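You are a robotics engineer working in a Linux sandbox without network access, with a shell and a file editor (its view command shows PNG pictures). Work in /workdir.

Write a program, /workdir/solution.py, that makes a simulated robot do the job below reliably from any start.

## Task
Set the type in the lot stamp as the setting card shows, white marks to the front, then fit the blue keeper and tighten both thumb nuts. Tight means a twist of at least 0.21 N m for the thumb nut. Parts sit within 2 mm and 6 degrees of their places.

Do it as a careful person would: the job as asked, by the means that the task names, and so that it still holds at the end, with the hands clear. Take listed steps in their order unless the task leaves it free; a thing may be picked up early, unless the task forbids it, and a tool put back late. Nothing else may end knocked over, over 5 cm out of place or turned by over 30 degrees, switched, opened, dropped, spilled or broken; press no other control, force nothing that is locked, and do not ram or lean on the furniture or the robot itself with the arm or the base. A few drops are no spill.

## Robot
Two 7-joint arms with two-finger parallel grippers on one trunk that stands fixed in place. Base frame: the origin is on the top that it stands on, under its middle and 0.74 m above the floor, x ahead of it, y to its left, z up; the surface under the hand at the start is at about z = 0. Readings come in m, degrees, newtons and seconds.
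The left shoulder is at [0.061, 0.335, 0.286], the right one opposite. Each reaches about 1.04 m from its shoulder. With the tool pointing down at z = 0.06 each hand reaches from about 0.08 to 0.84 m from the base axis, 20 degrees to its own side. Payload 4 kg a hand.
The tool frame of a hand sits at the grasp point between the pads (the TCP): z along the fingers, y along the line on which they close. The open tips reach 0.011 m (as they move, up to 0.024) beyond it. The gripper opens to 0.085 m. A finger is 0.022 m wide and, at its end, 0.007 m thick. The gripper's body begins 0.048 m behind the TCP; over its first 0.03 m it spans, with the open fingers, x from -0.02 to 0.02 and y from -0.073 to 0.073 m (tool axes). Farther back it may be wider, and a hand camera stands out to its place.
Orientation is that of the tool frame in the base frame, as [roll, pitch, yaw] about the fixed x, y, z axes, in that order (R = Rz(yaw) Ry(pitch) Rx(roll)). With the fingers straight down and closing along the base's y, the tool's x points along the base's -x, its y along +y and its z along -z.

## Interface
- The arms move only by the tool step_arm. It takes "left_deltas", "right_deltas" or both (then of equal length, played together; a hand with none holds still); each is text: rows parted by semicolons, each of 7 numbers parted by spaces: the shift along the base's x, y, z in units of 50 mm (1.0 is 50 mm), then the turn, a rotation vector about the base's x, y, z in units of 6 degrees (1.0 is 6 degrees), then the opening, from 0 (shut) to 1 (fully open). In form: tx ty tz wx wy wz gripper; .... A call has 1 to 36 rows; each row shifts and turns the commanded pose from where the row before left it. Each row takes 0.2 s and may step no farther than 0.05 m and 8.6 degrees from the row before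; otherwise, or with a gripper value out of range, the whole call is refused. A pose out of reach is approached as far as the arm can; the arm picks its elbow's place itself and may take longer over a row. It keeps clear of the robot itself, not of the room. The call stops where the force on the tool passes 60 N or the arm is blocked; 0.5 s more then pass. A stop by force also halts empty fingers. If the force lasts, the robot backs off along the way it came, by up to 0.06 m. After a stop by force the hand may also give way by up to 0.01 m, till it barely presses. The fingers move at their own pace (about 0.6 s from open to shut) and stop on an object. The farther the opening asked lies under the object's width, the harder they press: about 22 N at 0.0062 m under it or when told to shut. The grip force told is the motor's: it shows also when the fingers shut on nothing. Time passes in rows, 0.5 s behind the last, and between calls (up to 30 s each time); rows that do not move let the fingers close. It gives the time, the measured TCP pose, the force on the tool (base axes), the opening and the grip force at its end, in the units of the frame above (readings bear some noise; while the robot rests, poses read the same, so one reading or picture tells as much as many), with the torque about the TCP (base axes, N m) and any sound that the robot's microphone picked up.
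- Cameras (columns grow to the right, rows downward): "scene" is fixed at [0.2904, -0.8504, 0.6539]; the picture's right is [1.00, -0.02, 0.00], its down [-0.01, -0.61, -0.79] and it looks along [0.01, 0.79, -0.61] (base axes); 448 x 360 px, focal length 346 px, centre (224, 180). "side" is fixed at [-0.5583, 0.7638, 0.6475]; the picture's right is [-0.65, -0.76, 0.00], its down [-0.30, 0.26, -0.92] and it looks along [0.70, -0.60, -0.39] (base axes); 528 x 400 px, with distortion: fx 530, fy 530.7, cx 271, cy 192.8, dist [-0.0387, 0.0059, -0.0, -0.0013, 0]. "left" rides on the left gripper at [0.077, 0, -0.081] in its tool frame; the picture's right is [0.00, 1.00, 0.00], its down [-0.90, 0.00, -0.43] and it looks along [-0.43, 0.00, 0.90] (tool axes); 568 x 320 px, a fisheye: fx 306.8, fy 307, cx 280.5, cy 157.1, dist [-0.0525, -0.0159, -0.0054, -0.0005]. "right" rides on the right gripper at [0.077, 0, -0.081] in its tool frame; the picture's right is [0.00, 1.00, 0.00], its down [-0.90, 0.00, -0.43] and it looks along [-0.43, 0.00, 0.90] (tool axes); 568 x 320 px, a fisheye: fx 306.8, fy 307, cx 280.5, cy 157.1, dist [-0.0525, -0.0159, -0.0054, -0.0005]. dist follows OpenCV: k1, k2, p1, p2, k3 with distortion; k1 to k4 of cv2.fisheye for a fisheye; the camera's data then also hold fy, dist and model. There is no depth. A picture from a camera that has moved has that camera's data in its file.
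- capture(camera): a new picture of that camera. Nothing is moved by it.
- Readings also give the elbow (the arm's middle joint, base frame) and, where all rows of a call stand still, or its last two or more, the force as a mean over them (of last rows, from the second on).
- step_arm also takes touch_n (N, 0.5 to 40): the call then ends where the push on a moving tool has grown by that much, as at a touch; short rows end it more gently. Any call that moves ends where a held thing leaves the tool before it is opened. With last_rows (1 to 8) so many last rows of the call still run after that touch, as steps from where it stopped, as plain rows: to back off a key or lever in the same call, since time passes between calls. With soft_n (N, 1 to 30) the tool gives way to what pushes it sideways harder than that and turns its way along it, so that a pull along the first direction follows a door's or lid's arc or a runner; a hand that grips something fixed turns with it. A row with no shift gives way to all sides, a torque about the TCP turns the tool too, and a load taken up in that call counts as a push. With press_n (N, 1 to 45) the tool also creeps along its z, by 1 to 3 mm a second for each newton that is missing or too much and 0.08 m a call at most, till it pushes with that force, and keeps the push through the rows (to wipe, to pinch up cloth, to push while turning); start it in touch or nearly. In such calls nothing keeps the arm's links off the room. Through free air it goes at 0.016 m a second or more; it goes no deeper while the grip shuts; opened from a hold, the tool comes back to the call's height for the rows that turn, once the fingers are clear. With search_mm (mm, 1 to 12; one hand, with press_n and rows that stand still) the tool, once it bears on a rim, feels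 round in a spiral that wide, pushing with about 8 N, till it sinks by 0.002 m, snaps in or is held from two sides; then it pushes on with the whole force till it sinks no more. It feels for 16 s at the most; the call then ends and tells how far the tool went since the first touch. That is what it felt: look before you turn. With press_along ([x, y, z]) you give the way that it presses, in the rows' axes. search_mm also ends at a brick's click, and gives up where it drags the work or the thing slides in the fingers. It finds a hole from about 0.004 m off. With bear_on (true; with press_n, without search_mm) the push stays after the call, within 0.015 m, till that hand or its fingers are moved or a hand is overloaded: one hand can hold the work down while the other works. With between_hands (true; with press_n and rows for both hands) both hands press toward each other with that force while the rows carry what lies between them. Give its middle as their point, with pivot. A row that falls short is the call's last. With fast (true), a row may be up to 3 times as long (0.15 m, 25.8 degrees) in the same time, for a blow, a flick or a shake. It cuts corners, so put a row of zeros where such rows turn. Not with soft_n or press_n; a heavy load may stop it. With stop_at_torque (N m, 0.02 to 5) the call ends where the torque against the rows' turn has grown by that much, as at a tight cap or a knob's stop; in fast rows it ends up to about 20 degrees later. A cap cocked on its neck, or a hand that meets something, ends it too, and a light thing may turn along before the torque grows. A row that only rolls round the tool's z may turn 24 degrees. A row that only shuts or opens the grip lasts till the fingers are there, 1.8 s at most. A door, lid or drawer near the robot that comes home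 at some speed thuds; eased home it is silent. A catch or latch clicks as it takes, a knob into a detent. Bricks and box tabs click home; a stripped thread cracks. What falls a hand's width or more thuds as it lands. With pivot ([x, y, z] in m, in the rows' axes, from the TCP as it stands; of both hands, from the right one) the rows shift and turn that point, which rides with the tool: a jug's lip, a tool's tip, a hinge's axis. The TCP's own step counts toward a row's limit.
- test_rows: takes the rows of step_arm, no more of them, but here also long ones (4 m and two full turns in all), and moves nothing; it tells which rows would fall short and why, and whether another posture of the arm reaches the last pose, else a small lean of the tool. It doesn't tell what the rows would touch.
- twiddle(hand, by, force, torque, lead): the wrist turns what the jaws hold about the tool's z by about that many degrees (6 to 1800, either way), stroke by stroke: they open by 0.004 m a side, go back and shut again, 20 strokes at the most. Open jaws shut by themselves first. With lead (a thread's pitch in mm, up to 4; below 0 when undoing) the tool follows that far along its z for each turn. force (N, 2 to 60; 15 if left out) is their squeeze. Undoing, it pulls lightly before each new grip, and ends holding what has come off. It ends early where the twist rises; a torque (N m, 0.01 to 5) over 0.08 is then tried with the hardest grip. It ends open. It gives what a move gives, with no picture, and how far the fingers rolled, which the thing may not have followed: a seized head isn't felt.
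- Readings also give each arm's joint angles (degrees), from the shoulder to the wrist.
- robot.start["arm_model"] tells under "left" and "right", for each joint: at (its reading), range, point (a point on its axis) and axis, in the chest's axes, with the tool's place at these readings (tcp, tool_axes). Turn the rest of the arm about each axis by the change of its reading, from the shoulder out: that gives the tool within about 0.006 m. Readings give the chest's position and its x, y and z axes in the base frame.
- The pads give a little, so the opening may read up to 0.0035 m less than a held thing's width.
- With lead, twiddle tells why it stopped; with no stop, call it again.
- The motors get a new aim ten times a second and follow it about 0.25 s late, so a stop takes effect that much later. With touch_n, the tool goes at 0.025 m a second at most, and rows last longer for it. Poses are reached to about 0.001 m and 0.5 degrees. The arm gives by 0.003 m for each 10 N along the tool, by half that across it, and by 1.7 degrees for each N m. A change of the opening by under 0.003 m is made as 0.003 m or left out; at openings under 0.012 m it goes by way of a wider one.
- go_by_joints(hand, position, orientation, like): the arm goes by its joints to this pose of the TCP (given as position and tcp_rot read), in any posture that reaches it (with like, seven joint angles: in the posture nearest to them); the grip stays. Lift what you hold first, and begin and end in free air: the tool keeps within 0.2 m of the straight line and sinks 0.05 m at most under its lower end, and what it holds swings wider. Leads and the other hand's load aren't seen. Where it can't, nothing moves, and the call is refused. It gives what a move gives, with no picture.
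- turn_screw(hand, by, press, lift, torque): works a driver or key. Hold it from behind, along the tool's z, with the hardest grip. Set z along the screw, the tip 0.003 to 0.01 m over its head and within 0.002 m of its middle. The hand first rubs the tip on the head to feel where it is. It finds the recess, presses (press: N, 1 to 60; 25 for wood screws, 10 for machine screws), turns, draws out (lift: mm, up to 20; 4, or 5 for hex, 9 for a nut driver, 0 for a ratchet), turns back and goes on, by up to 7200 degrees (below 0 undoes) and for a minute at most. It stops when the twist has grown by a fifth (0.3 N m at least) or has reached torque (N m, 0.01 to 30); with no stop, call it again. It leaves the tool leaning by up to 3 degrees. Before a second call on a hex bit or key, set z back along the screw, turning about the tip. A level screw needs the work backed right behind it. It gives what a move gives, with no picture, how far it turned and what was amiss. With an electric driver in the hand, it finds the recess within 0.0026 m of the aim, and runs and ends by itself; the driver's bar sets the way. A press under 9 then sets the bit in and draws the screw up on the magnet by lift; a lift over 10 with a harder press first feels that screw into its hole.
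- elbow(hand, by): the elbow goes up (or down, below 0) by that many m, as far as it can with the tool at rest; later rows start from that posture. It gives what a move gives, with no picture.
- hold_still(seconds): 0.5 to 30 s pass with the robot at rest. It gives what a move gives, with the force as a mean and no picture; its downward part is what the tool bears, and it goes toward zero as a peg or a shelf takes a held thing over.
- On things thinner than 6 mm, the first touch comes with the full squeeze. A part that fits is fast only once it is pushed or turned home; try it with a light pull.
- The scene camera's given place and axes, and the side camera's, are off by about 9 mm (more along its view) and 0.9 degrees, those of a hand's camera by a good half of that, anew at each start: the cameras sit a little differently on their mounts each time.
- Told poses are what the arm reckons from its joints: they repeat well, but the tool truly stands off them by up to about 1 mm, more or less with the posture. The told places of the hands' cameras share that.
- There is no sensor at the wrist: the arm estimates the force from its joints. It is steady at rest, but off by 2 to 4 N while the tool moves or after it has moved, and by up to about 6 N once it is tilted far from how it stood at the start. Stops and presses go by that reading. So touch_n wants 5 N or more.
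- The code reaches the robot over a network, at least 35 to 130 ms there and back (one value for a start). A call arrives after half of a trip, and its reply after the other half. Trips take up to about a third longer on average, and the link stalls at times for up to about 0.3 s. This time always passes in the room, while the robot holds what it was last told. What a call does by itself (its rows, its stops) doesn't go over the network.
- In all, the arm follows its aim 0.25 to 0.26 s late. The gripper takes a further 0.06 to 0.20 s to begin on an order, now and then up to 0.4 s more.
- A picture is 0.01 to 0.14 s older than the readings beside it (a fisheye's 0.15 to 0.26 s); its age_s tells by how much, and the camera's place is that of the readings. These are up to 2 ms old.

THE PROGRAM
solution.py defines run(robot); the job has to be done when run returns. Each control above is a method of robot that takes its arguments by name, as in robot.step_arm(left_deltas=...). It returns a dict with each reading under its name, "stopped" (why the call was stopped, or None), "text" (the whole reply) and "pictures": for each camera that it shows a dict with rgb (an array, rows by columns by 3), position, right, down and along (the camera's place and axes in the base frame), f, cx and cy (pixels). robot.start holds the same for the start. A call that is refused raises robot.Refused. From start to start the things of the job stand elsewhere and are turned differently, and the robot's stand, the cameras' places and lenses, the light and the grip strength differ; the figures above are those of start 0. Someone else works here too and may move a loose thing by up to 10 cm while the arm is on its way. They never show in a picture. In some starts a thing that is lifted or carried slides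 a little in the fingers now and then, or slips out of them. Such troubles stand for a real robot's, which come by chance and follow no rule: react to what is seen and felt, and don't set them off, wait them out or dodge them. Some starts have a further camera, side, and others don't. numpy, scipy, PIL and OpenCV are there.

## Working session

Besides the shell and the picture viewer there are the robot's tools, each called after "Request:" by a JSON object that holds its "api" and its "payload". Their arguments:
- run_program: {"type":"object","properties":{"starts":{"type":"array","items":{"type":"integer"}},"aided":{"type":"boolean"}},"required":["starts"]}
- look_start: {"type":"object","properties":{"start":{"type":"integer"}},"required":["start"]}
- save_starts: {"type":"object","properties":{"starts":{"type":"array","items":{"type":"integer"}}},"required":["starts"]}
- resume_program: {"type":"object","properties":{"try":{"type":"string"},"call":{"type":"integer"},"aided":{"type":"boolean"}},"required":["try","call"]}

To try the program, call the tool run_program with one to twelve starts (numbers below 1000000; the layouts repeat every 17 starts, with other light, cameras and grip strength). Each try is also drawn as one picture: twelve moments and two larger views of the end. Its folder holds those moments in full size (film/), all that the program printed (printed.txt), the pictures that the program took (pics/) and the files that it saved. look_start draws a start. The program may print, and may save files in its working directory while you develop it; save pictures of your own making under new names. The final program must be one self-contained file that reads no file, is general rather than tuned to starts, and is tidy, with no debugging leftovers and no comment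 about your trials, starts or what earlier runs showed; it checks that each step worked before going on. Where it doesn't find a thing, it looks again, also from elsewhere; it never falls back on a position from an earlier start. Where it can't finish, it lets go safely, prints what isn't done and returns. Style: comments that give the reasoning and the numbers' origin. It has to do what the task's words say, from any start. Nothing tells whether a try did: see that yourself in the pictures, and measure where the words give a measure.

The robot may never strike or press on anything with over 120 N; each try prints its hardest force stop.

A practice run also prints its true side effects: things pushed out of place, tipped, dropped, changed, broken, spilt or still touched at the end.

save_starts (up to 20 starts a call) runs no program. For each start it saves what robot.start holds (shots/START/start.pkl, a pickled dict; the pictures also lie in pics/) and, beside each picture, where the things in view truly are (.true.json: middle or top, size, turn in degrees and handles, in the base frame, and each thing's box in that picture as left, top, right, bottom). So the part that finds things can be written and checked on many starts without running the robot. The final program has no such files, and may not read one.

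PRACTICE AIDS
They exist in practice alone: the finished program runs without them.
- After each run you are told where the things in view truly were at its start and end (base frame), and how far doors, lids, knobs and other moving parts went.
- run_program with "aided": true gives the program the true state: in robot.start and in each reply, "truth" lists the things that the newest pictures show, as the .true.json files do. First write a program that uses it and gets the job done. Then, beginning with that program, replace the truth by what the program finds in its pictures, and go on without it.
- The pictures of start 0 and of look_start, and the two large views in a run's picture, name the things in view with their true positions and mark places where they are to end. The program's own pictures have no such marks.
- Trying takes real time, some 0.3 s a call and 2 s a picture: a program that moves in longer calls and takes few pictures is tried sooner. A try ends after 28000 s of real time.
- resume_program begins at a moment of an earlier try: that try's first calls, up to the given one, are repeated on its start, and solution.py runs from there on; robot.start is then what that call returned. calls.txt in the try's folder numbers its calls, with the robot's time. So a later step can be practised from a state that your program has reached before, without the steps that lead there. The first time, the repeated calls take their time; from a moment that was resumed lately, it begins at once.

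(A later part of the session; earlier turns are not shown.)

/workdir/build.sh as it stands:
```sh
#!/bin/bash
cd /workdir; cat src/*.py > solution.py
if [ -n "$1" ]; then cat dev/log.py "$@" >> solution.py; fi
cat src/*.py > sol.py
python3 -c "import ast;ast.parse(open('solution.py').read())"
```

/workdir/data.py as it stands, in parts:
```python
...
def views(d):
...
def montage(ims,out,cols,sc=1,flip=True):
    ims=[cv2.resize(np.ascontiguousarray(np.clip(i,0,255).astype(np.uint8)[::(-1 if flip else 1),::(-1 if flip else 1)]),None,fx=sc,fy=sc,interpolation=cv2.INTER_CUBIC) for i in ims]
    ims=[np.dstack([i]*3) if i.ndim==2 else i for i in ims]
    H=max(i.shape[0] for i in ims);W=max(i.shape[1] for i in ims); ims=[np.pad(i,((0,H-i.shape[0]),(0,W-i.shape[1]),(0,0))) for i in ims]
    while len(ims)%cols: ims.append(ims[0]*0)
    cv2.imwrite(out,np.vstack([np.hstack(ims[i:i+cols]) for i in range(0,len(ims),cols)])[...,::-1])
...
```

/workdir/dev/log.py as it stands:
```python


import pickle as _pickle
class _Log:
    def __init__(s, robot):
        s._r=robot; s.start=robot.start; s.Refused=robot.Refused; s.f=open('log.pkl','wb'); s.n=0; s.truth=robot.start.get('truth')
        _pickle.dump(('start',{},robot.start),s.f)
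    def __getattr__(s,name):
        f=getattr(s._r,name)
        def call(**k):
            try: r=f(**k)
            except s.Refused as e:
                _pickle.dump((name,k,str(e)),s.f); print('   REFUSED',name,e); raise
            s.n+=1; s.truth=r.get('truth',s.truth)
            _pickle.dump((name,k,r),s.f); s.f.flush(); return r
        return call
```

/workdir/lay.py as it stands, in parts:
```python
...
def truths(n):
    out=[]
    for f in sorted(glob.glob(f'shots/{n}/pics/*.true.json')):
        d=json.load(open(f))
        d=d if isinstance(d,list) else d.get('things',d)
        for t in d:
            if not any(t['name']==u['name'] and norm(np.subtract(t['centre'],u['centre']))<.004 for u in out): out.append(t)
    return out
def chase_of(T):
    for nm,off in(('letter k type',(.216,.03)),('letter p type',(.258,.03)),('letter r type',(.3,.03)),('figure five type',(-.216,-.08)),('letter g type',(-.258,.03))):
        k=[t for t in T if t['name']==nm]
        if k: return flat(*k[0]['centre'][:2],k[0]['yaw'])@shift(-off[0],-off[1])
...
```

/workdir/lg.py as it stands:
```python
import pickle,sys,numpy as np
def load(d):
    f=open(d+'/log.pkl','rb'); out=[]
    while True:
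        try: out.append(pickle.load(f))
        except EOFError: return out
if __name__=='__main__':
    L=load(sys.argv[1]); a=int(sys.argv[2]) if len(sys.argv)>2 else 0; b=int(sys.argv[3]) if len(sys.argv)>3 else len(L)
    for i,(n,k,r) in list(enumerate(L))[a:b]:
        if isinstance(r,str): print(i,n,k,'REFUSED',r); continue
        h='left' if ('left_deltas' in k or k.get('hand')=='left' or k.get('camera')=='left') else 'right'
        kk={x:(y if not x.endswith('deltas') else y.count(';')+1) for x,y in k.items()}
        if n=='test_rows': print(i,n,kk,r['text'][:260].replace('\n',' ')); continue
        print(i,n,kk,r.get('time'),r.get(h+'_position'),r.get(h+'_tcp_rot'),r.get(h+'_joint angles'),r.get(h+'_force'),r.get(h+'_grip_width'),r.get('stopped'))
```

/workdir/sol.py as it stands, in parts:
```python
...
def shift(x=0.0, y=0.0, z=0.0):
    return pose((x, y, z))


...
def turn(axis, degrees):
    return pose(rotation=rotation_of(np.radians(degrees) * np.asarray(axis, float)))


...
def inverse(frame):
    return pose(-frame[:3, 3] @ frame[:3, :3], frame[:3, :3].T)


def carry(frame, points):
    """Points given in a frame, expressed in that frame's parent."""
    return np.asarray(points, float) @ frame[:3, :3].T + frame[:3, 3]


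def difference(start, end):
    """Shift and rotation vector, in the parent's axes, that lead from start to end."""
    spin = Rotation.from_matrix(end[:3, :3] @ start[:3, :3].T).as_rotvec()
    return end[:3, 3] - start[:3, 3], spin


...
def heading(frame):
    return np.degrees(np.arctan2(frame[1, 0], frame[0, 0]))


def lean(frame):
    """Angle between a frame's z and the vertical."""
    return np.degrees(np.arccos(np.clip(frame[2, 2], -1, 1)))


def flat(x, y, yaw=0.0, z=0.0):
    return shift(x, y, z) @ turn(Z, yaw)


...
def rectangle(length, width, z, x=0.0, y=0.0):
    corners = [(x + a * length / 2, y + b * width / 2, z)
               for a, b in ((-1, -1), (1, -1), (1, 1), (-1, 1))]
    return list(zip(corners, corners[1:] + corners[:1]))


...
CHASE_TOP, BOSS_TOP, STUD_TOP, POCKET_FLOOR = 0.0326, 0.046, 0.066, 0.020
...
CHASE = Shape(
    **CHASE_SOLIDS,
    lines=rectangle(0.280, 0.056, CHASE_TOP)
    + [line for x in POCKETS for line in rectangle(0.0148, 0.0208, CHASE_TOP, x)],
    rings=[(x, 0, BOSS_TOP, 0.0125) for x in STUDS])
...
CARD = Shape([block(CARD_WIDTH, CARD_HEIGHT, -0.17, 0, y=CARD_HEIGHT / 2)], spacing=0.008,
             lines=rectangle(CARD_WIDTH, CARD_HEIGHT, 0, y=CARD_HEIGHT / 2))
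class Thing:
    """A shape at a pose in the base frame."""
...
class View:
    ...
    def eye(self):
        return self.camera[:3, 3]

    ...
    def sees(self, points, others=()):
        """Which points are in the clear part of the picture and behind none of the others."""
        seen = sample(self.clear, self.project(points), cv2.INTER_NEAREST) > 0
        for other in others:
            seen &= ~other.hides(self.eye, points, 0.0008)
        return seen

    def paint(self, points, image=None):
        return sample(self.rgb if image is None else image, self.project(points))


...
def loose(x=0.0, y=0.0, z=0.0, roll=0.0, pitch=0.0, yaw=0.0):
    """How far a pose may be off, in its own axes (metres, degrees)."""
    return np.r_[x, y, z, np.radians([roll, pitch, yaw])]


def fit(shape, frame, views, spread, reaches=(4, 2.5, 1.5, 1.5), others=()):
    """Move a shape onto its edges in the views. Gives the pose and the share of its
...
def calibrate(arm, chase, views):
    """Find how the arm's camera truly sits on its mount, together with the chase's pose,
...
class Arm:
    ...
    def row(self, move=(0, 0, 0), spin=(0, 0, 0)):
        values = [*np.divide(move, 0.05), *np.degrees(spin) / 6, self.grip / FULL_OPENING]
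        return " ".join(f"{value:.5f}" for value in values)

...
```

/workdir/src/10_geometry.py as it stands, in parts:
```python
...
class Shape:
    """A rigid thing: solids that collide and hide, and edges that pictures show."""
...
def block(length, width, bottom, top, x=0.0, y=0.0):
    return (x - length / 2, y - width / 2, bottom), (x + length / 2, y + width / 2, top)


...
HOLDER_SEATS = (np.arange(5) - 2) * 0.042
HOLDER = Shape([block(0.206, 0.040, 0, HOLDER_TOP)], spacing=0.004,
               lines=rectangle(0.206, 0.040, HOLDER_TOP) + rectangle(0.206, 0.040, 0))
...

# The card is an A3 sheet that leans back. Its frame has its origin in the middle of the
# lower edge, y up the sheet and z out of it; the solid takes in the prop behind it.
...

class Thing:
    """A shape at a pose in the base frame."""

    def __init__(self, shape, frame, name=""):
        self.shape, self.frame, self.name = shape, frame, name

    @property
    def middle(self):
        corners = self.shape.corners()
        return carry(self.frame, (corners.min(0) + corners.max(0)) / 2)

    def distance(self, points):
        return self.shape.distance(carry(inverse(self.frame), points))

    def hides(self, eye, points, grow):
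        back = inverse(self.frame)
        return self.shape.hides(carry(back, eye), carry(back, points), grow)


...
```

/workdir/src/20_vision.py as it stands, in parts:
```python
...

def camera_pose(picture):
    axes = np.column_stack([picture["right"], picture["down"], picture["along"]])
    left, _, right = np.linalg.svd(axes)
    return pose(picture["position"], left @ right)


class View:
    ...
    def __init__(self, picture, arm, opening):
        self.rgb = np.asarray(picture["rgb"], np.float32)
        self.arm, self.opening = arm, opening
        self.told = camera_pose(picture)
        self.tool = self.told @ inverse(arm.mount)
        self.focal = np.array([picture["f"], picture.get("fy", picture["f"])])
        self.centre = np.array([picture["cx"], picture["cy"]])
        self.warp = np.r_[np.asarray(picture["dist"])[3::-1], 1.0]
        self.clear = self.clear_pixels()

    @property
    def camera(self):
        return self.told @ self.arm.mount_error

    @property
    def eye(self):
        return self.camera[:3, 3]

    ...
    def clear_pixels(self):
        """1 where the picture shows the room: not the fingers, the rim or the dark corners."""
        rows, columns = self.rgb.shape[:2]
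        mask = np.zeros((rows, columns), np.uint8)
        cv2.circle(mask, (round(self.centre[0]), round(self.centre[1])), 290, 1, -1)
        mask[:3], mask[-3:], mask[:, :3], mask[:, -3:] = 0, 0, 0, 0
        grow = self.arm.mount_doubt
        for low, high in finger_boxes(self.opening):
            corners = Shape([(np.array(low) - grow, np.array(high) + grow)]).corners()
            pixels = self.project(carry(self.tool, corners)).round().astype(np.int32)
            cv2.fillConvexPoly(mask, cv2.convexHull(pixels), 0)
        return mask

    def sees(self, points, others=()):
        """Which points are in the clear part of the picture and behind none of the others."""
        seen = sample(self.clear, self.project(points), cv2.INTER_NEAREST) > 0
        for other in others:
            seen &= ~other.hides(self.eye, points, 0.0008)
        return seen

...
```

View /tmp/a.png

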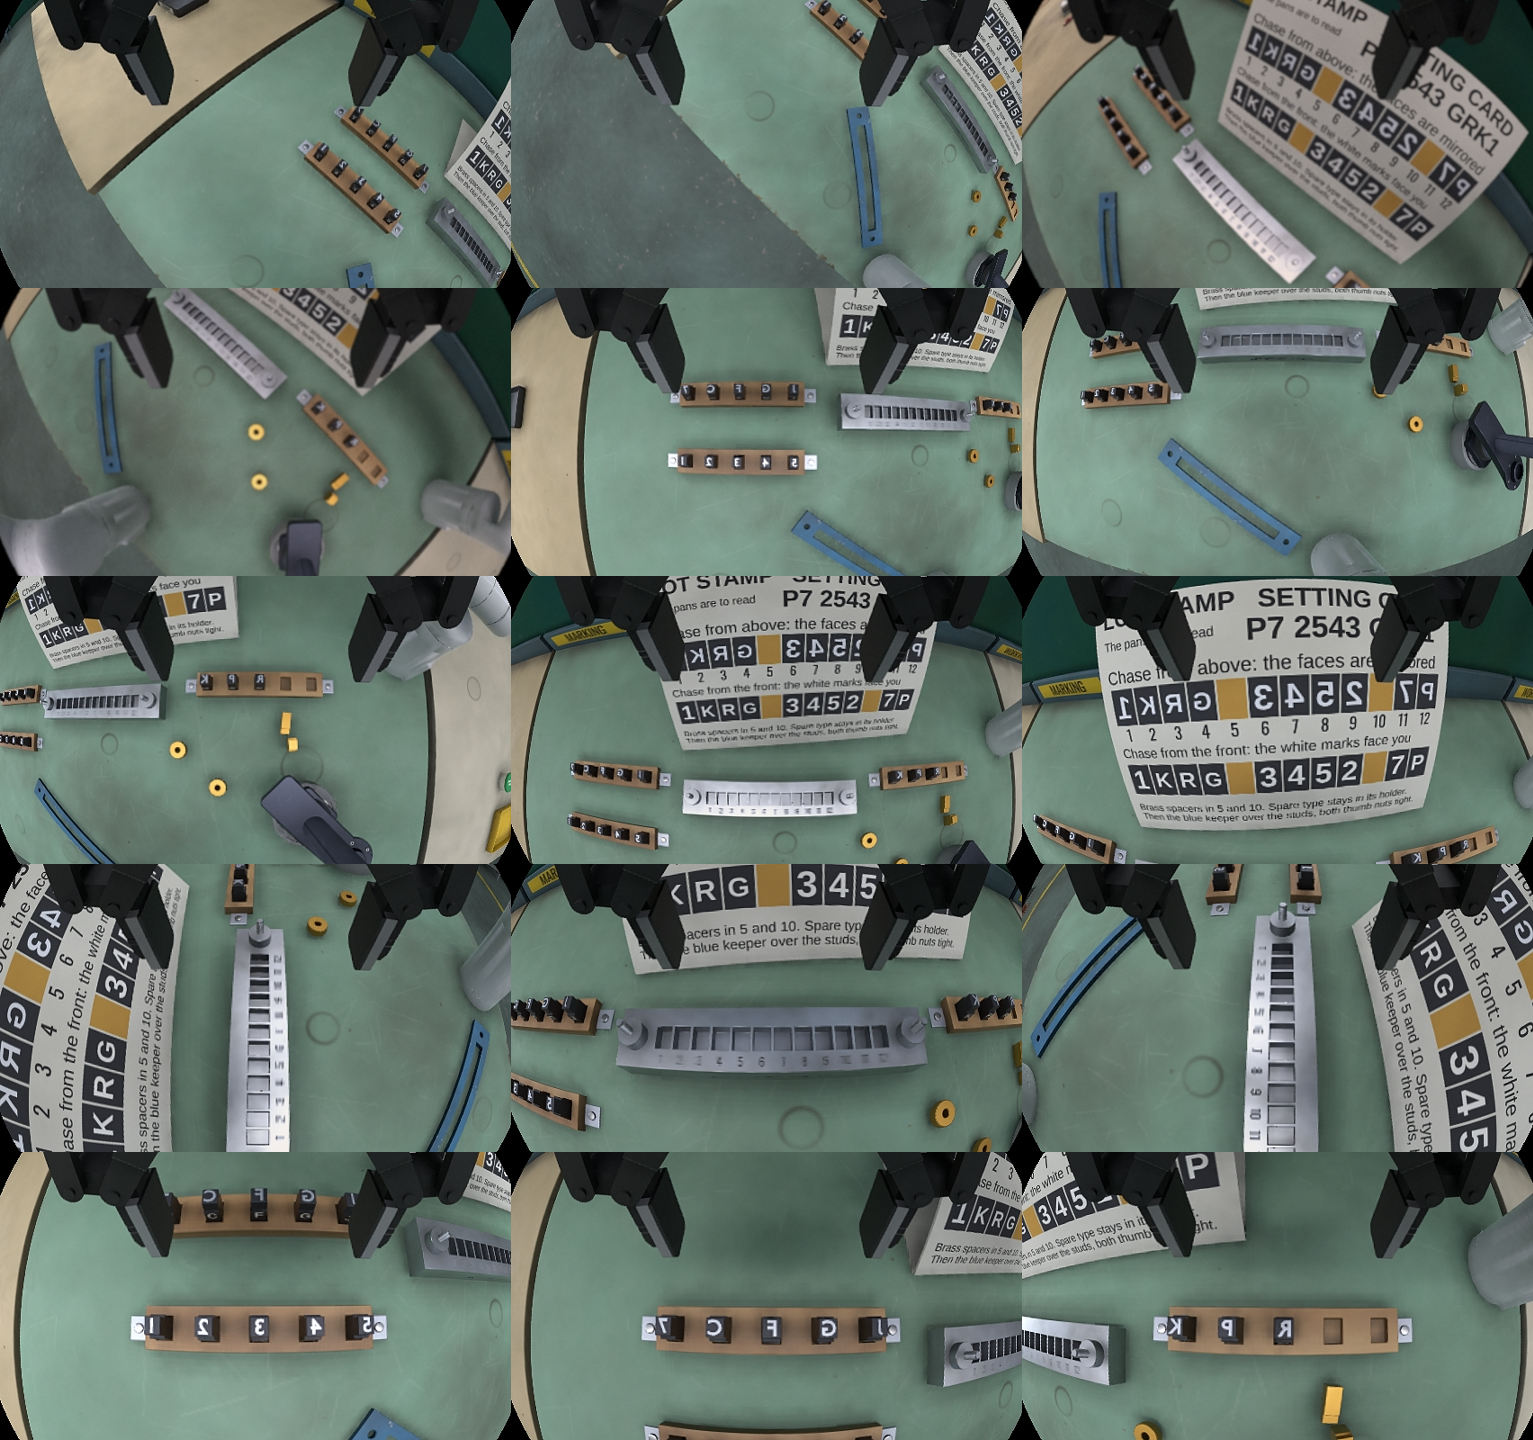

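View /tmp/b.png

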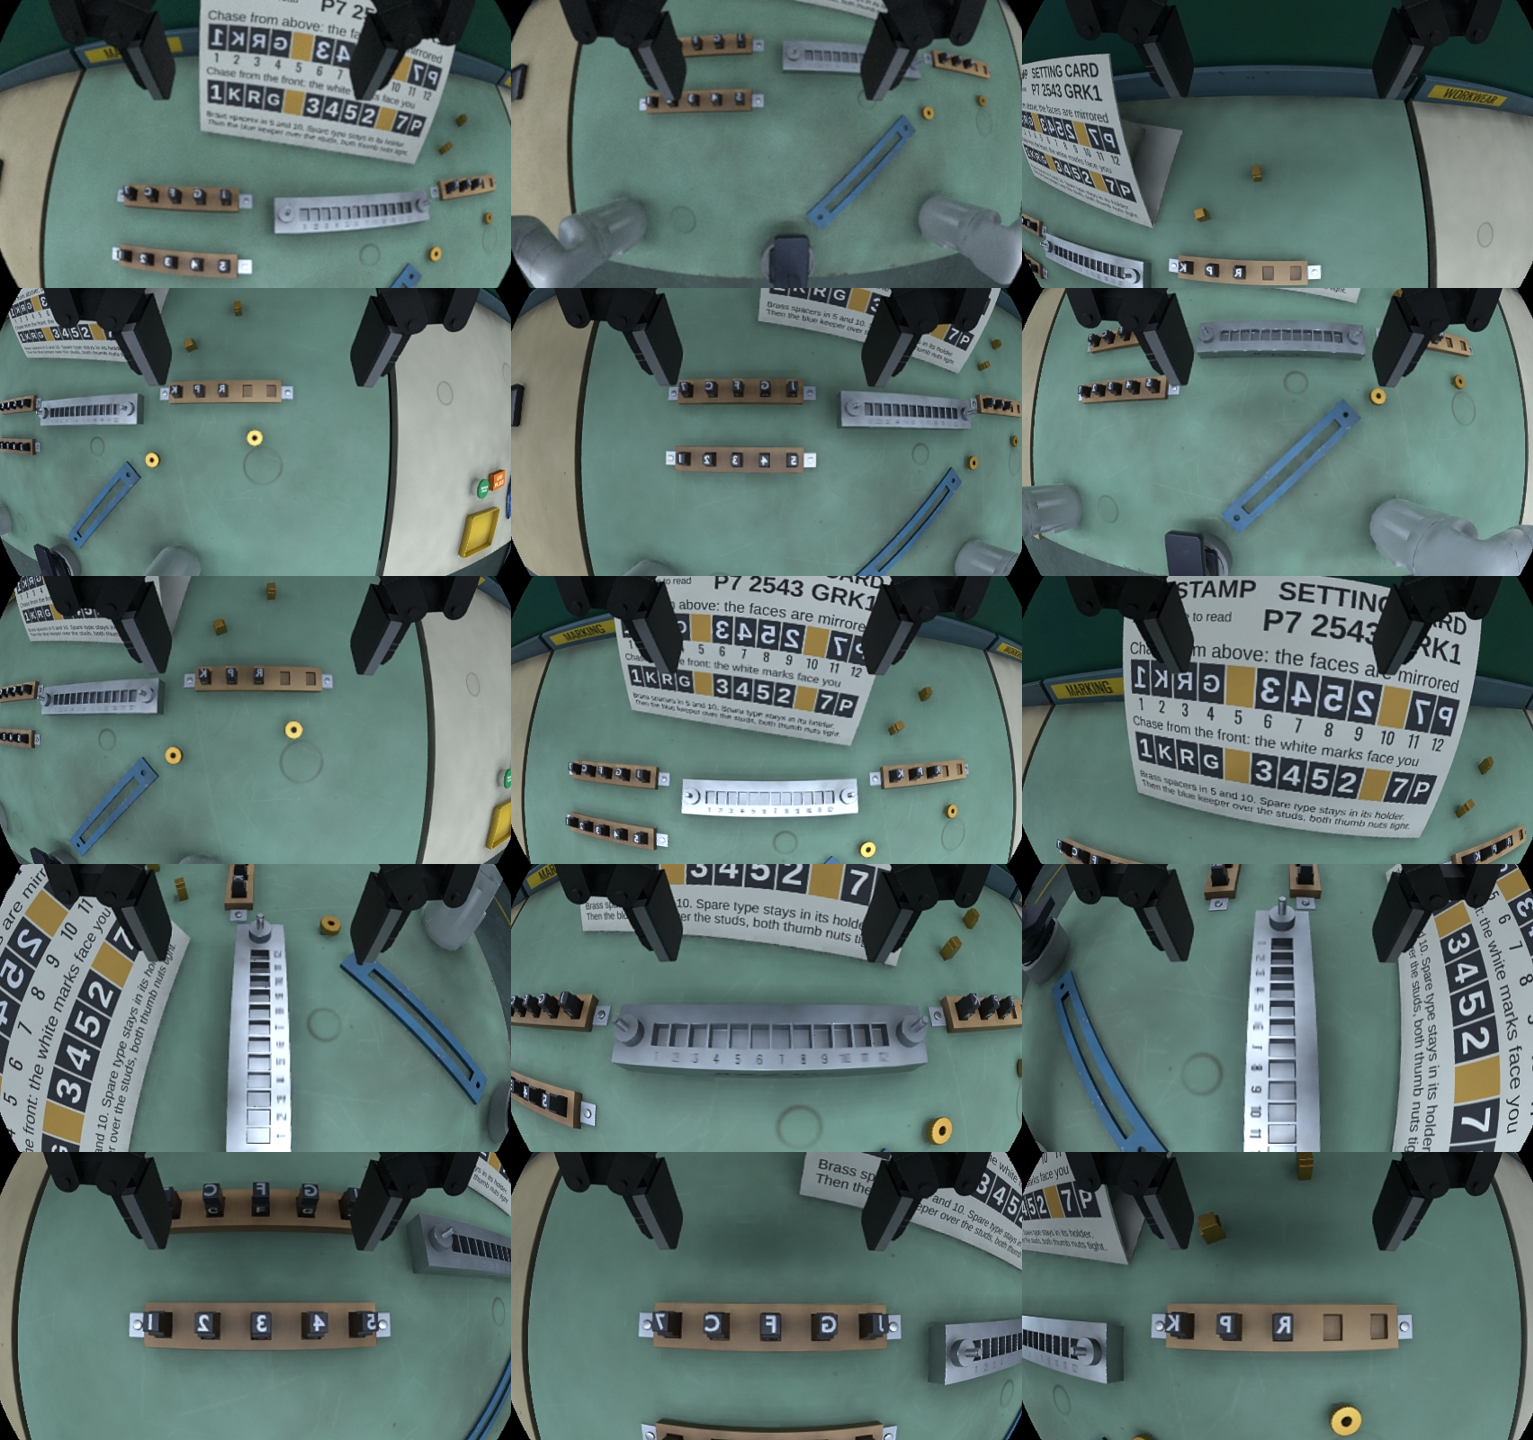

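```bash
cd /workdir && cat > /tmp/t.py <<'EOF'
import sys; sys.path.insert(0,'/workdir')
from data import *
rng=np.random.default_rng(0)
img=np.full((600,900,3),255,np.uint8)
def plot(ab,col):
    for a,b in ab: cv2.circle(img,(int(300+a*300),int(200-b*200)),1,col,-1)
S={}
for n in (10,1,11,6,12,16,9,13):
    room,V=views(f'runs/010_start{n}'); T=lay.truths(n); C=lay.chase_of(T); ms=[]
    for v in V:
        L=np.log(cv2.GaussianBlur(v.rgb,(0,0),.8)+4); ab=np.dstack([L[...,0]-L[...,1],L[...,2]-L[...,1],L[...,1]])
        g=(ab[...,0]<-.12)&(ab[...,1]<-.02)&(v.clear>0); g&=ab[...,2]>np.percentile(ab[...,2][g],80)-.5
        m=np.median(ab[g],0); ms.append((v.arm.name[0],*m.round(2))); ab=ab-m
        if v.tag=='first': continue
        P={'chase':carry(C,np.c_[rng.uniform(-.11,.11,60),rng.uniform(-.02,.02,60),np.full(60,.03)]),
           'mat':carry(C,np.c_[rng.uniform(-.6,-.45,60),rng.uniform(-.2,.2,60),np.zeros(60)]),
           'wood':carry(C,[(x0+dx,y,.016) for x0,y in((-.3,-.08),(-.3,.03),(.3,.03)) for dx in(-.063,-.021,.021,.063)]+[(.342,.045,.016),(.36,.03,.016)])}
        for t in T:
            F=flat(*t['centre'][:2],t['yaw'])
            if 'spacer' in t['name']: P.setdefault('spacer',[]).append(t['centre'])
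            if 'nut' in t['name']: P.setdefault('nut',[]).extend(carry(F,[(.008,0,.012),(-.008,0,.012),(0,.008,.012),(0,-.008,.012)]))
            if 'keeper' in t['name']: P['keeper']=carry(F,[(x,0,.008) for x in(-.112,.112,-.132,.132)])
            if 'card' in t['name']: P['card']=carry(F@shift(0,-.0965)@turn(X,62),[(x,.006,0) for x in np.linspace(-.18,.18,10)])
        for k,p in P.items():
            p=np.array(p); p=p[v.sees(p)]
            if len(p): S.setdefault(k,[]).append(v.paint(p,ab.astype(np.float32)))
    ms=np.array([m[1:] for m in ms if m[0]==V[-1].arm.name[0]]); print(n,ms.mean(0).round(2),ms.std(0).round(3))
cols=dict(chase=(128,128,128),mat=(0,200,0),wood=(40,70,140),spacer=(0,0,255),nut=(0,200,255),keeper=(255,0,0),card=(255,0,255))
for k,s in S.items():
    s=np.vstack(s); plot(s[:1500,:2] if len(s)<1500 else s[rng.choice(len(s),1500),:2],cols[k]); print(k,[np.percentile(s[:,i],[5,25,50,75,95]).round(2).tolist() for i in range(3)])
cv2.line(img,(300,0),(300,600),0);cv2.line(img,(0,200),(900,200),0)
cv2.imwrite('/tmp/a.png',img)
EOF
python3 /tmp/t.py
```

```text
10 [-0.21 -0.1   4.89] [0.01  0.006 0.073]
1 [-0.31 -0.05  4.79] [0.006 0.006 0.07 ]
11 [-0.21 -0.13  4.94] [0.006 0.004 0.058]
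6 [-0.28 -0.1   4.89] [0.007 0.004 0.046]
12 [-0.32 -0.05  4.93] [0.006 0.012 0.05 ]
16 [-0.21 -0.11  4.96] [0.006 0.007 0.043]
9 [-0.23 -0.08  5.01] [0.008 0.005 0.042]
13 [-0.28 -0.06  4.88] [0.006 0.005 0.06 ]
chase [[0.1, 0.14, 0.16, 0.19, 0.21], [0.11, 0.16, 0.17, 0.2, 0.24], [-0.92, -0.33, 0.02, 0.29, 0.53]]
mat [[-0.01, -0.0, 0.0, 0.01, 0.02], [-0.02, -0.01, 0.0, 0.01, 0.02], [-0.06, 0.01, 0.05, 0.1, 0.16]]
wood [[0.15, 0.24, 0.36, 0.4, 0.43], [-0.17, -0.12, -0.05, 0.1, 0.17], [-1.63, -0.77, -0.4, -0.17, 0.05]]
spacer [[0.21, 0.33, 0.39, 0.43, 0.46], [-0.82, -0.68, -0.6, -0.54, -0.34], [-0.69, -0.61, -0.44, -0.13, 0.38]]
keeper [[-0.24, -0.19, -0.15, -0.11, -0.06], [0.17, 0.3, 0.32, 0.34, 0.36], [-0.55, -0.34, -0.22, -0.15, -0.07]]
nut [[0.11, 0.34, 0.4, 0.44, 0.47], [-0.65, -0.55, -0.5, -0.41, -0.08], [-0.47, -0.14, 0.1, 0.31, 0.47]]
card [[0.11, 0.18, 0.19, 0.2, 0.22], [0.05, 0.07, 0.08, 0.08, 0.09], [-0.14, 0.08, 0.18, 0.22, 0.32]]
```

View /tmp/a.png

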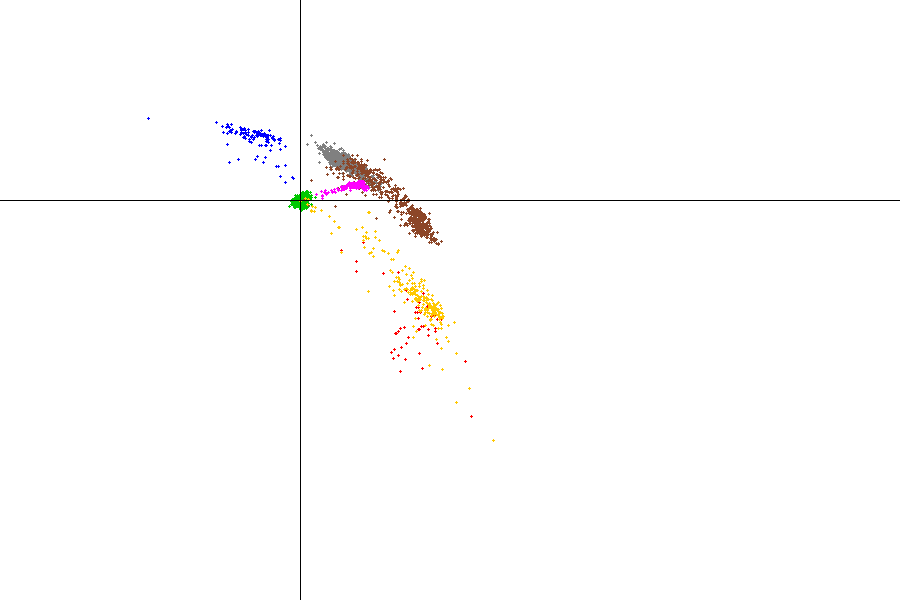

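```bash
cd /workdir && python3 - <<'EOF'
s=open('src/20_vision.py').read()
s=s.replace('''def camera_pose(picture):''','''# Colours as log(red / green) + i log(blue / green), less the same for the bench's mat:
# that takes out both the light's strength and the camera's cast. Medians over many pictures.
GREY, WOOD, BRASS, BLUE = 0.18 + 0.14j, 0.39 - 0.09j, 0.38 - 0.52j, -0.15 + 0.32j


def camera_pose(picture):''',1)
s=s.replace('''        self.clear = self.clear_pixels()
''','''        self.clear = self.clear_pixels()
        red, green, blue = cv2.split(np.log(cv2.GaussianBlur(self.rgb, (0, 0), 0.8) + 4))
        tint = red - green + 1j * (blue - green)
        # The mat is the bright one of the green things; the wall behind it is a dark green.
        mat = (tint.real < -0.12) & (tint.imag < -0.02) & (self.clear > 0)
        mat = mat & (green > np.percentile(green[mat], 80) - 0.5) if mat.any() else self.clear > 0
        self.tint = tint - np.median(tint.real[mat]) - 1j * np.median(tint.imag[mat])
        self.light = green - np.median(green[mat])
''',1)
s=s.replace('''    def sees(self, points''','''    def shows(self, colour):
        """For each pixel, from -1 if it is not of that colour to 1 if it is; 0 if hidden."""
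        ratio = self.tint / colour
        # Brass and wood lie 40 degrees of hue apart; paper, steel and type all count as grey.
        share = np.clip(1.2 * ratio.real, 0, 1) * (
            np.abs(np.angle(ratio)) < np.radians(30 if colour == GREY else 20))
        return ((2 * share - 1) * self.clear).astype(np.float32)

    def sees(self, points''',1)
s+='''

def find_bars(views, colour, size, level, yaws=range(0, 180, 3), open_back=False):
    """Flat rectangles of a colour and size (length, width) at a level, the clearest first,
    as (contrast, frame); contrast is 1 for a whole one with other colours all round it.
    With open_back the colour may go on behind the rectangle."""
    cell, rim = 0.004, 0.016
    (length, width), origin = size, np.array([-0.2, -0.9])
    grid = origin + cell * np.stack(np.meshgrid(np.arange(300), np.arange(450)), -1)
    points = np.dstack([grid, np.full(grid.shape[:2], level)])
    total, weight = 0, 1e-6
    for view in views:
        # Steep, near views are sharper, and less is hidden in them.
        trust = norm(points - view.eye, axis=2) ** -4
        total = total + trust * view.paint(points, view.shows(colour))
        weight = weight + trust * view.paint(points, view.clear)
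    plan = (total / weight).astype(np.float32)

    steps = cell * np.arange(-round(length / cell / 2) - 8, round(length / cell / 2) + 9)
    offsets = steps[None] + 1j * steps[:, None]
    contrasts = []
    for yaw in yaws:
        local = offsets * np.exp(-1j * np.radians(yaw))
        outside = np.maximum(np.abs(local.real) - length / 2, np.abs(local.imag) - width / 2)
        inside = np.clip(0.5 - outside / cell, 0, 1)
        ring = (outside > cell) & (outside < rim + cell) & ((local.imag < 0) | (not open_back))
        contrasts.append(cv2.filter2D(plan, -1, inside / inside.sum() - ring / ring.sum()) / 2)
    best, angle = np.max(contrasts, 0), np.argmax(contrasts, 0)
    bars = []
    while best.max() > 0.3 and len(bars) < 6:
        peak = np.unravel_index(best.argmax(), best.shape)
        bars.append((best[peak], flat(*grid[peak], yaws[angle[peak]])))
        local = np.abs(carry(inverse(bars[-1][1]), points))
        best[(local[..., 0] < 0.8 * length) & (local[..., 1] < width)] = 0
    return bars
'''
open('src/20_vision.py','w').write(s)
EOF
./build.sh; cat > /tmp/t.py <<'EOF'
import sys,time; sys.path.insert(0,'/workdir')
from data import *
for n in (10,1,11,12,16,9,13,6):
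    room,V=views(f'runs/010_start{n}'); T=lay.truths(n); C=lay.chase_of(T); I=inverse(C)
    def f(B): return ' '.join('%.2f(%d,%d,%d)'%(c,*(carry(I,F[:3,3])[:2]*1000),(heading(I@F)+90)%180-90) for c,F in B)
    t=time.time()
    print(n,'chase',' | '.join(f(find_bars([v for v in V[:4] if v.arm is a],GREY,(.28,.056),CHASE_TOP)[:3]) for a in room.arms),round(time.time()-t,1))
    S=[v for v in V if v.tag=='survey']
    print('   hold',f(find_bars(S,WOOD,(.206,.04),.016)),' keep',f(find_bars(S,BLUE,(.276,.044),.008)),' card',f(find_bars(S,GREY,(.42,.024),0,range(round(heading(C))-30,round(heading(C))+31,2),True)[:3]))
EOF
python3 /tmp/t.py
```

```text
10 chase 81092.12(-730,-143,-45) 65802.54(-577,-183,-45) 61907.06(-517,-90,30) | 99919.52(452,-375,-45) 62574.95(423,-257,45) 62313.59(375,-192,41) 0.8
   hold 56514.95(-254,263,-3) 54208.68(-339,206,-6) 49678.36(-172,203,5) 47506.39(177,-435,-6) 47344.54(186,-375,-12) 43450.30(265,206,3)  keep 50622.82(30,-429,0) 48045.95(13,-361,0) 46149.05(290,209,0) 42425.33(-286,271,0) 39524.82(-198,-443,8) 39524.55(-209,-381,8)  card 75942.59(-107,-381,6) 64455.01(-379,274,-4) 48778.35(-187,-364,-2)
1 chase 63545.53(-527,207,-90) 57616.59(-168,491,-90) 57463.12(-51,379,0) | 57109.71(-12,367,81) 53675.76(328,147,-90) 49186.82(332,-157,-90) 0.8
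   hold 81682.36(-88,-501,-90) 70232.25(-8,-420,0) 63888.05(-144,-501,-90) 54557.07(264,207,0) 54141.36(-20,-357,0) 46227.87(159,-369,-6)  keep 44691.71(304,203,-3) 40093.01(196,-440,-12) 39875.40(208,-380,-9) 29113.29(-440,511,26) 28585.80(160,299,63) 28551.37(144,143,41)  card 50669.16(135,-380,-4) 42272.24(-368,627,28) 35346.35(-307,627,6)
11 chase 35137.20(-122,-275,0) 35136.96(-117,-199,0) 31120.80(218,389,9) | 65055.89(554,145,81) 62095.29(522,-155,-90) 60169.20(174,437,-90) 0.8
   hold 104167.97(-97,-419,5) 104167.72(-105,-359,5) 96447.51(97,-423,0) 92370.86(105,-359,0) 81160.67(22,-491,-90) 81160.67(-18,-491,-90)  keep 87877.20(62,-423,-3) 87876.94(62,-359,-3) 60892.58(-298,276,0) 60270.86(14,-531,-87) 60270.84(6,-230,87) 60106.63(-34,-531,78)  card 75793.50(14,-367,-6) 62967.89(-174,-387,6) 58273.80(182,-359,4)
12 chase 77785.92(-350,439,-90) 77776.27(-461,330,3) 64158.17(-354,159,-84) | 50408.51(410,147,-90) 49899.74(410,-157,-90) 45506.58(-29,314,-9) 0.8
   hold 56330.71(-245,267,0) 52756.33(-54,-420,0) 50790.75(-174,343,-90) 49747.68(18,-353,0) 48369.91(-162,-369,5) 44950.80(-322,207,-6)  keep 53959.10(18,-429,0) 43578.20(194,334,-84) 41794.32(-286,275,-3) 41272.27(126,-509,-87) 40172.60(18,-361,0) 39197.32(190,-525,-90)  card 71449.04(-73,-377,2) 46612.50(-278,-408,12) 41647.61(158,631,-14)
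16 chase 77028.96(-350,473,-90) 66490.34(-457,365,3) 52162.49(-33,397,-84) | 50801.75(426,-159,-90) 46950.79(-13,308,-12) 43475.04(118,381,75) 0.7
   hold 71323.35(-14,-415,0) 71323.09(-14,-355,0) 66488.66(-249,264,0) 57549.67(-330,205,-6) 54398.02(262,209,0) 51883.65(154,-367,-6)  keep 52578.82(-10,-423,0) 52578.55(-14,-359,0) 45392.27(298,280,0) 43214.45(209,-379,-12) 41584.89(202,393,78) 38867.65(298,213,0)  card 68075.81(162,-375,-4) 54326.76(-338,268,-2) 50250.60(338,-435,-18)
9 chase 47241.66(28,69,87) 44368.47(-28,73,-90) 42359.58(-8,336,78) | 64743.46(308,-207,-90) 61841.82(328,93,-90) 61530.73(164,-59,-14) 0.7
   hold 97357.46(260,197,0) 89724.86(247,264,0) 82569.24(-8,-415,0) 70538.42(23,-351,0) 63163.04(-267,621,0) 57847.36(204,157,23)  keep 55571.18(-76,-535,-90) 54812.21(300,209,0) 48865.26(27,-427,0) 46152.51(219,-379,-12) 41641.38(-144,-547,-90) 41236.77(255,-447,-12)  card 59532.04(256,229,14) 50665.26(11,-375,-2) 43408.99(343,-419,-14)
13 chase 64215.71(-346,205,-90) 61194.55(-453,260,-6) 59866.39(-265,353,-90) | 63121.21(542,421,-90) 52076.95(634,361,32) 50777.65(546,149,-90) 0.8
   hold 73021.19(262,197,0) 68406.12(-253,264,0) 65216.89(110,288,-84) 63413.77(174,284,-90) 59029.27(-266,201,0) 54783.72(-178,-431,12)  keep 81110.08(298,205,5) 80289.61(286,272,3) 51591.04(-217,-447,12) 50378.97(-234,-383,12) 46680.03(-294,276,-3) 44407.71(-1,264,-3)  card 56422.78(354,272,4) 53091.15(-354,272,-10) 44350.96(282,-415,-18)
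6 chase 38092.13(-12,101,-90) 37599.50(48,260,12) 36246.44(-976,-66,-90) | 71647.70(396,461,-90) 62496.90(504,340,-3) 56140.68(316,409,-90) 0.8
   hold 54347.63(-55,-419,0) 53285.62(264,205,0) 51490.40(-55,-355,0) 46517.68(-260,340,0) 45900.71(167,-427,-12) 45900.45(167,-367,-6)  keep 43995.81(-212,-439,12) 43995.52(-208,-375,12) 43830.86(212,-439,-12) 43830.55(224,-379,-12) 37133.22(-796,-230,-45) 34316.93(296,268,-3)  card 97769.62(312,268,0) 71075.30(432,292,10) 66986.00(119,292,-10)
```

```bash
cd /workdir && sed -i 's/        mask = np.zeros((rows, columns), np.uint8)/        mask = np.zeros((rows, columns), np.float32)/; s/    total, weight = 0, 1e-6/    total, weight = 0, 0.1/' src/20_vision.py && ./build.sh && python3 /tmp/t.py
```

```text
10 chase 0.87(-8,-5,0) 0.52(-34,93,3) 0.46(-56,399,75) | 0.92(2,0,0) 0.54(132,124,5) 0.51(350,495,72) 0.8
   hold 0.81(299,25,0) 0.74(-291,28,0) 0.72(-294,-81,0) 0.40(-625,158,-87) 0.34(-625,-327,-84) 0.32(-628,-160,90)  keep 0.70(-90,-257,-36)  card 0.96(56,110,4) 0.62(16,-13,0) 0.43(-393,266,-4)
1 chase 0.88(-4,3,0) 0.50(20,163,-3) 0.38(247,159,3) | 0.92(0,3,0) 0.54(200,155,0) 0.51(-120,243,-54) 0.8
   hold 0.84(300,31,0) 0.69(-296,-80,0) 0.66(-296,27,0) 0.39(-640,-148,-90) 0.33(-828,330,0)  keep 0.67(-47,-180,-18) 0.37(-212,431,0) 0.33(-247,375,0)  card 0.94(115,151,-2) 0.57(500,-353,-18) 0.56(19,-12,0)
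11 chase 0.89(-1,-2,0) 0.52(230,201,38) 0.49(-161,489,-3) | 0.82(2,4,0) 0.51(50,141,-3) 0.42(-213,169,-24) 0.8
   hold 0.80(298,32,0) 0.73(-298,32,0) 0.71(-298,-79,0) 0.33(-637,-219,87) 0.31(-634,-30,87)  keep 0.66(54,-114,12)  card 0.95(-30,133,-2) 0.60(22,-10,0) 0.53(386,-439,-18)
12 chase 0.83(-5,0,0) 0.56(-133,567,-3) 0.53(230,235,41) | 0.87(-1,0,0) 0.56(62,163,-3) 0.55(118,463,-81) 0.8
   hold 0.77(298,27,0) 0.72(-298,27,0) 0.71(-298,-80,0) 0.37(-758,314,0) 0.36(-630,215,-87) 0.33(-634,-128,-90)  keep 0.69(-22,-160,18)  card 0.96(-13,159,-2) 0.57(46,-12,0) 0.44(-465,-308,12)
16 chase 0.91(6,-6,0) 0.57(346,213,36) 0.48(2,141,3) | 0.86(-1,-10,0) 0.57(138,141,3) 0.52(250,257,-90) 0.8
   hold 0.83(298,20,0) 0.77(-302,20,0) 0.73(-302,-87,0) 0.33(-758,316,0) 0.32(-645,221,-90) 0.32(-653,-234,87)  keep 0.68(-201,-255,12)  card 0.94(69,133,2) 0.54(18,-22,0) 0.44(-378,264,-4)
9 chase 0.88(3,-2,0) 0.60(40,165,-3) 0.56(-59,284,81) | 0.90(3,1,0) 0.55(184,157,-3) 0.39(-39,197,-24) 0.8
   hold 0.84(300,28,0) 0.74(-296,28,0) 0.72(-296,-83,0) 0.41(-636,-223,-90) 0.32(-763,320,0) 0.32(920,-223,-3)  keep 0.69(-20,-166,21) 0.36(-291,433,0) 0.34(-251,373,0) 0.31(-279,621,0)  card 0.97(107,161,-4) 0.58(27,-10,0) 0.47(492,-423,-24)
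13 chase 0.89(-1,1,0) 0.59(14,129,-9) 0.48(-249,276,-81) | 0.86(2,4,0) 0.50(-278,229,-36) 0.46(26,141,-9) 0.8
   hold 0.82(298,32,0) 0.76(-298,32,0) 0.72(-298,-75,0) 0.35(-637,-186,-90) 0.31(-637,153,-87) 0.31(-637,-18,87)  keep 0.67(18,-207,45)  card 0.96(-62,145,-10) 0.60(30,-6,0) 0.52(386,-439,-18)
6 chase 0.89(-4,-2,0) 0.52(-128,169,0) 0.52(160,221,45) | 0.83(-4,1,0) 0.54(11,177,0) 0.48(64,513,-81) 0.8
   hold 0.79(300,28,0) 0.73(-304,28,0) 0.73(-304,-83,0) 0.36(-651,-226,-90) 0.31(-768,328,0) 0.31(-659,225,-87)  keep 0.68(-8,-131,23)  card 0.92(-55,173,-2) 0.47(403,-439,-22) 0.46(7,-10,2)
```

```bash
cd /workdir && cat >> data.py <<'EOF'
def calibrated(n,run='010',show=False):
    room,V=views(f'runs/{run}_start{n}'); T=lay.truths(n); C=lay.chase_of(T)
    a=[v for v in V if v.tag=='cal'][0].arm; W=[v for v in V if v.arm is a and v.tag in('cal','survey')]
    F,sup=calibrate(a,C,W); a.mount_doubt=.002
    if show: print(n,a.name,len(W),'sup %.2f'%sup,'chase',(inverse(C)@F)[:3,3].round(4)*1000,round(heading(inverse(C)@F),2),'mount',(a.mount_error[:3,3]*1000).round(1),np.degrees(difference(np.eye(4),a.mount_error)[1]).round(2))
    room.chase=Thing(CHASE,F); return room,V,T,F
EOF
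cat > /tmp/t.py <<'EOF'
import sys,time; sys.path.insert(0,'/workdir')
from data import *
ims=[]
for n in (10,1,11,12,16,9,13):
    room,V,T,C=calibrated(n,show=True)
    S=[v for v in V if v.tag=='survey' and v.arm.mount_doubt<.003]; K=[v for v in V if v.tag=='card']
    F=find_bars(S,GREY,(.42,.024),0,range(round(heading(C))-30,round(heading(C))+31,2),True)[0][1]@shift(0,-.012)@turn(X,62)
    F,sup=fit(CARD,F,K+S,loose(.02,.02,.02,5,2,2),(10,6,4,2,1.5))
    print('  card',round(sup,2),(inverse(C)@F)[:3,3].round(4),'slope',round(lean(F),2),'yaw',round(heading(inverse(C)@F),1),F[2,0].round(4))
    g=np.stack(np.meshgrid(np.arange(-.22,.22,.0004),np.arange(.31,-.01,-.0004),[0]),-1)[:,:,0]
    ims.append(K[0].paint(carry(F,g)))
montage(ims[:1],'/tmp/a.png',1,1,False); np.save('/tmp/cards.npy',np.array(ims))
EOF
python3 /tmp/t.py
```

```text
10 left 7 sup 0.94 chase [-0.3  0.5  0.2] -0.06 mount [ 0.9  1.6 -7.3] [-0.12  0.11 -0.05]
  card 0.96 [0.0544 0.1    0.0067] slope 60.28 yaw 4.2 -0.0013
1 right 7 sup 0.96 chase [-0.3 -0.   0. ] 0.02 mount [ 1.  -0.6  0.4] [ 0.17  0.14 -0.28]
  card 0.99 [0.1139 0.1338 0.0047] slope 60.19 yaw -1.2 -0.0001
11 right 7 sup 0.93 chase [-0.7  0.3  0.1] 0.03 mount [ 0.6 -0.5 -3.7] [ 0.21 -0.12 -0.09]
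  card 0.93 [-0.0326  0.1177  0.0058] slope 60.14 yaw -1.9 0.0024
12 right 7 sup 0.92 chase [-0.2 -0.1  0.1] 0.05 mount [-1.7 -0.6 -5.6] [-0.32 -0.06  0.24]
  card 0.92 [-0.0144  0.1477  0.0056] slope 60.17 yaw -2.9 -0.0024
16 right 7 sup 0.92 chase [0.2 0.2 0. ] 0.04 mount [0.4 1.9 5.8] [-0.87 -0.15 -0.24]
  card 0.94 [0.0697 0.1256 0.0058] slope 59.98 yaw 2.0 -0.0009
9 right 7 sup 0.94 chase [-0.3  0.3 -0. ] 0.07 mount [ 1.7  0.8 -2.9] [-0.08 -0.04 -0.03]
  card 0.98 [0.1071 0.1471 0.006 ] slope 59.99 yaw -3.8 0.0012
13 right 7 sup 0.95 chase [ 0.2  0.3 -0. ] 0.0 mount [ 2.   1.8 -2.6] [ 0.72 -0.22 -0.28]
  card 0.98 [-0.0652  0.1262  0.0056] slope 60.12 yaw -9.7 0.0011
```

View /tmp/a.png

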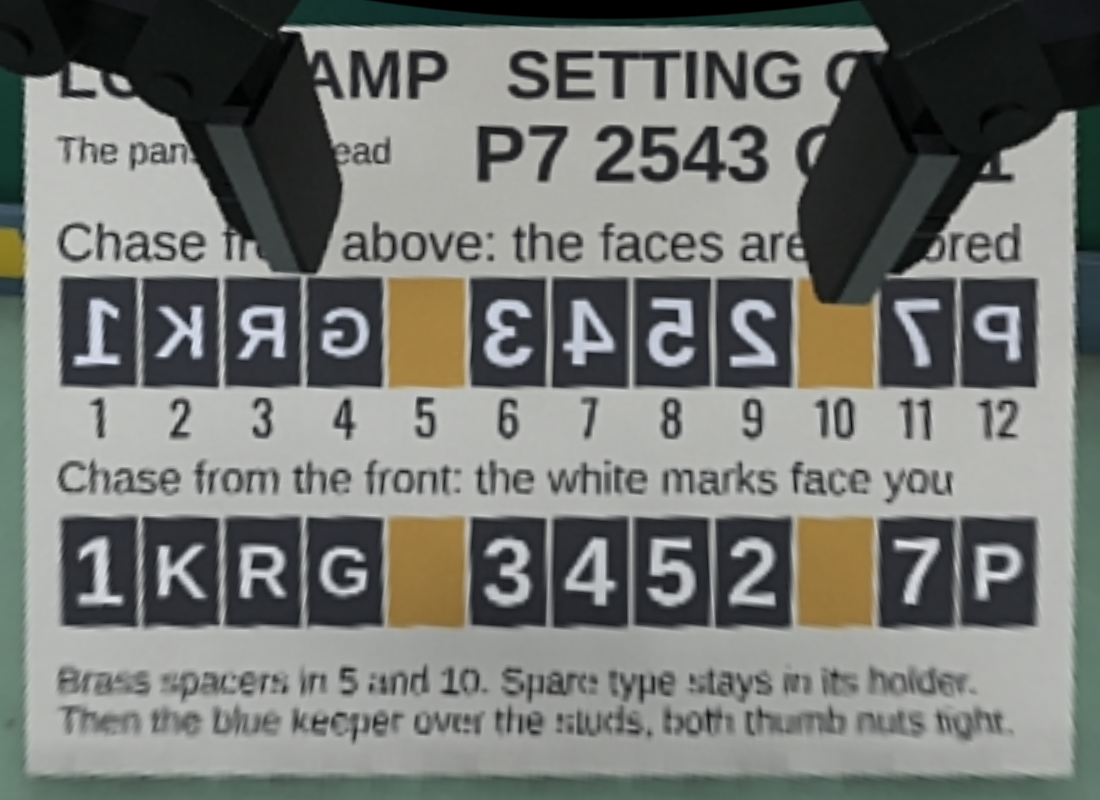

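```bash
cd /workdir && python3 - <<'EOF'
s=open('src/10_geometry.py').read()
a=s.index("# The card is an A3"); b=s.index("class Thing:")
s=s[:a]+'''# The card leans back by 30 degrees. Its frame has its origin in the middle of the lower
# edge, y up the sheet and z out of it; the solid takes in the prop behind it.
CARD_STANCE = shift(z=0.0057) @ turn(X, 60)
CELLS, CELL_SIZE = (np.arange(12) - 5.5) * 0.0327, (0.0305, 0.044)
FRONT_ROW, MIRRORED_ROW = 0.081, 0.177
CARD = Shape([block(0.420, 0.306, -0.17, 0, y=0.147)], spacing=0.008,
             lines=rectangle(0.420, 0.300, 0, y=0.150)
             + rectangle(0.390, CELL_SIZE[1], 0, y=FRONT_ROW)
             + rectangle(0.390, CELL_SIZE[1], 0, y=MIRRORED_ROW))


'''+s[b:]
open('src/10_geometry.py','w').write(s)
EOF
./build.sh; cat > /tmp/t.py <<'EOF'
import sys,time; sys.path.insert(0,'/workdir')
from data import *
ims=[]
for n in (10,1,11,12,16,9,13):
    room,V,T,C=calibrated(n)
    S=[v for v in V if v.tag=='survey' and v.arm.mount_doubt<.003]; H=[v for v in V if v.tag=='holder']; row=[]; out=[]
    for (c,F) in sorted(find_bars(S,WOOD,(.206,.04),.016)[:3],key=lambda b:tuple(carry(inverse(C),b[1][:3,3]).round(1))):
        if F[:3,0]@C[:3,0]<0: F=F@turn(Z,180)
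        v=min(H,key=lambda v:norm(v.eye-F[:3,3]))
        F,sup=fit(HOLDER,F,[v],loose(.01,.01,0,0,0,3),(10,6,3,1.5)); out.append('%.2f %s %.1f'%(sup,((inverse(C)@F)[:2,3]*1000).round(1),heading(inverse(C)@F)))
        for x in HOLDER_SEATS:
            g=np.stack(np.meshgrid(np.arange(-.011,.011,.00025),np.arange(.011,-.011,-.00025),[.047]),-1)[:,:,0]
            row.append(v.paint(carry(F@shift(x),g)))
    print(n,v.arm.name,out); ims+=row
montage(ims,'/tmp/a.png',15,1,False)
EOF
python3 /tmp/t.py
```

```text
10 left ['0.97 [-300.8  -80.7] -0.2', '0.80 [-300.3   29.1] -0.2', '0.90 [300.9  29.3] -0.1']
1 right ['0.88 [-300.2  -79.8] 0.0', '0.81 [-295.7   29.8] 0.0', '0.75 [299.3  30. ] 0.3']
11 right ['0.89 [-300.7  -79.8] -0.1', '0.83 [-300.1   29.9] 0.1', '0.62 [299.4  30.3] 0.0']
12 right ['0.79 [-300.   -80.2] -0.3', '0.77 [-299.6   29.8] 0.3', '0.93 [299.2  30.2] 0.0']
16 right ['0.72 [-300.8  -80.2] 0.3', '0.69 [-299.5   29.7] -0.2', '0.79 [299.6  29.9] -0.2']
9 right ['0.91 [-300.7  -80. ] 0.1', '0.78 [-296.1   29.9] 0.0', '0.76 [299.6  30.1] -0.2']
13 right ['0.95 [-300.1  -79.8] 0.0', '0.64 [-300.4   30.2] 0.1', '0.77 [299.3  29.8] -0.1']
```

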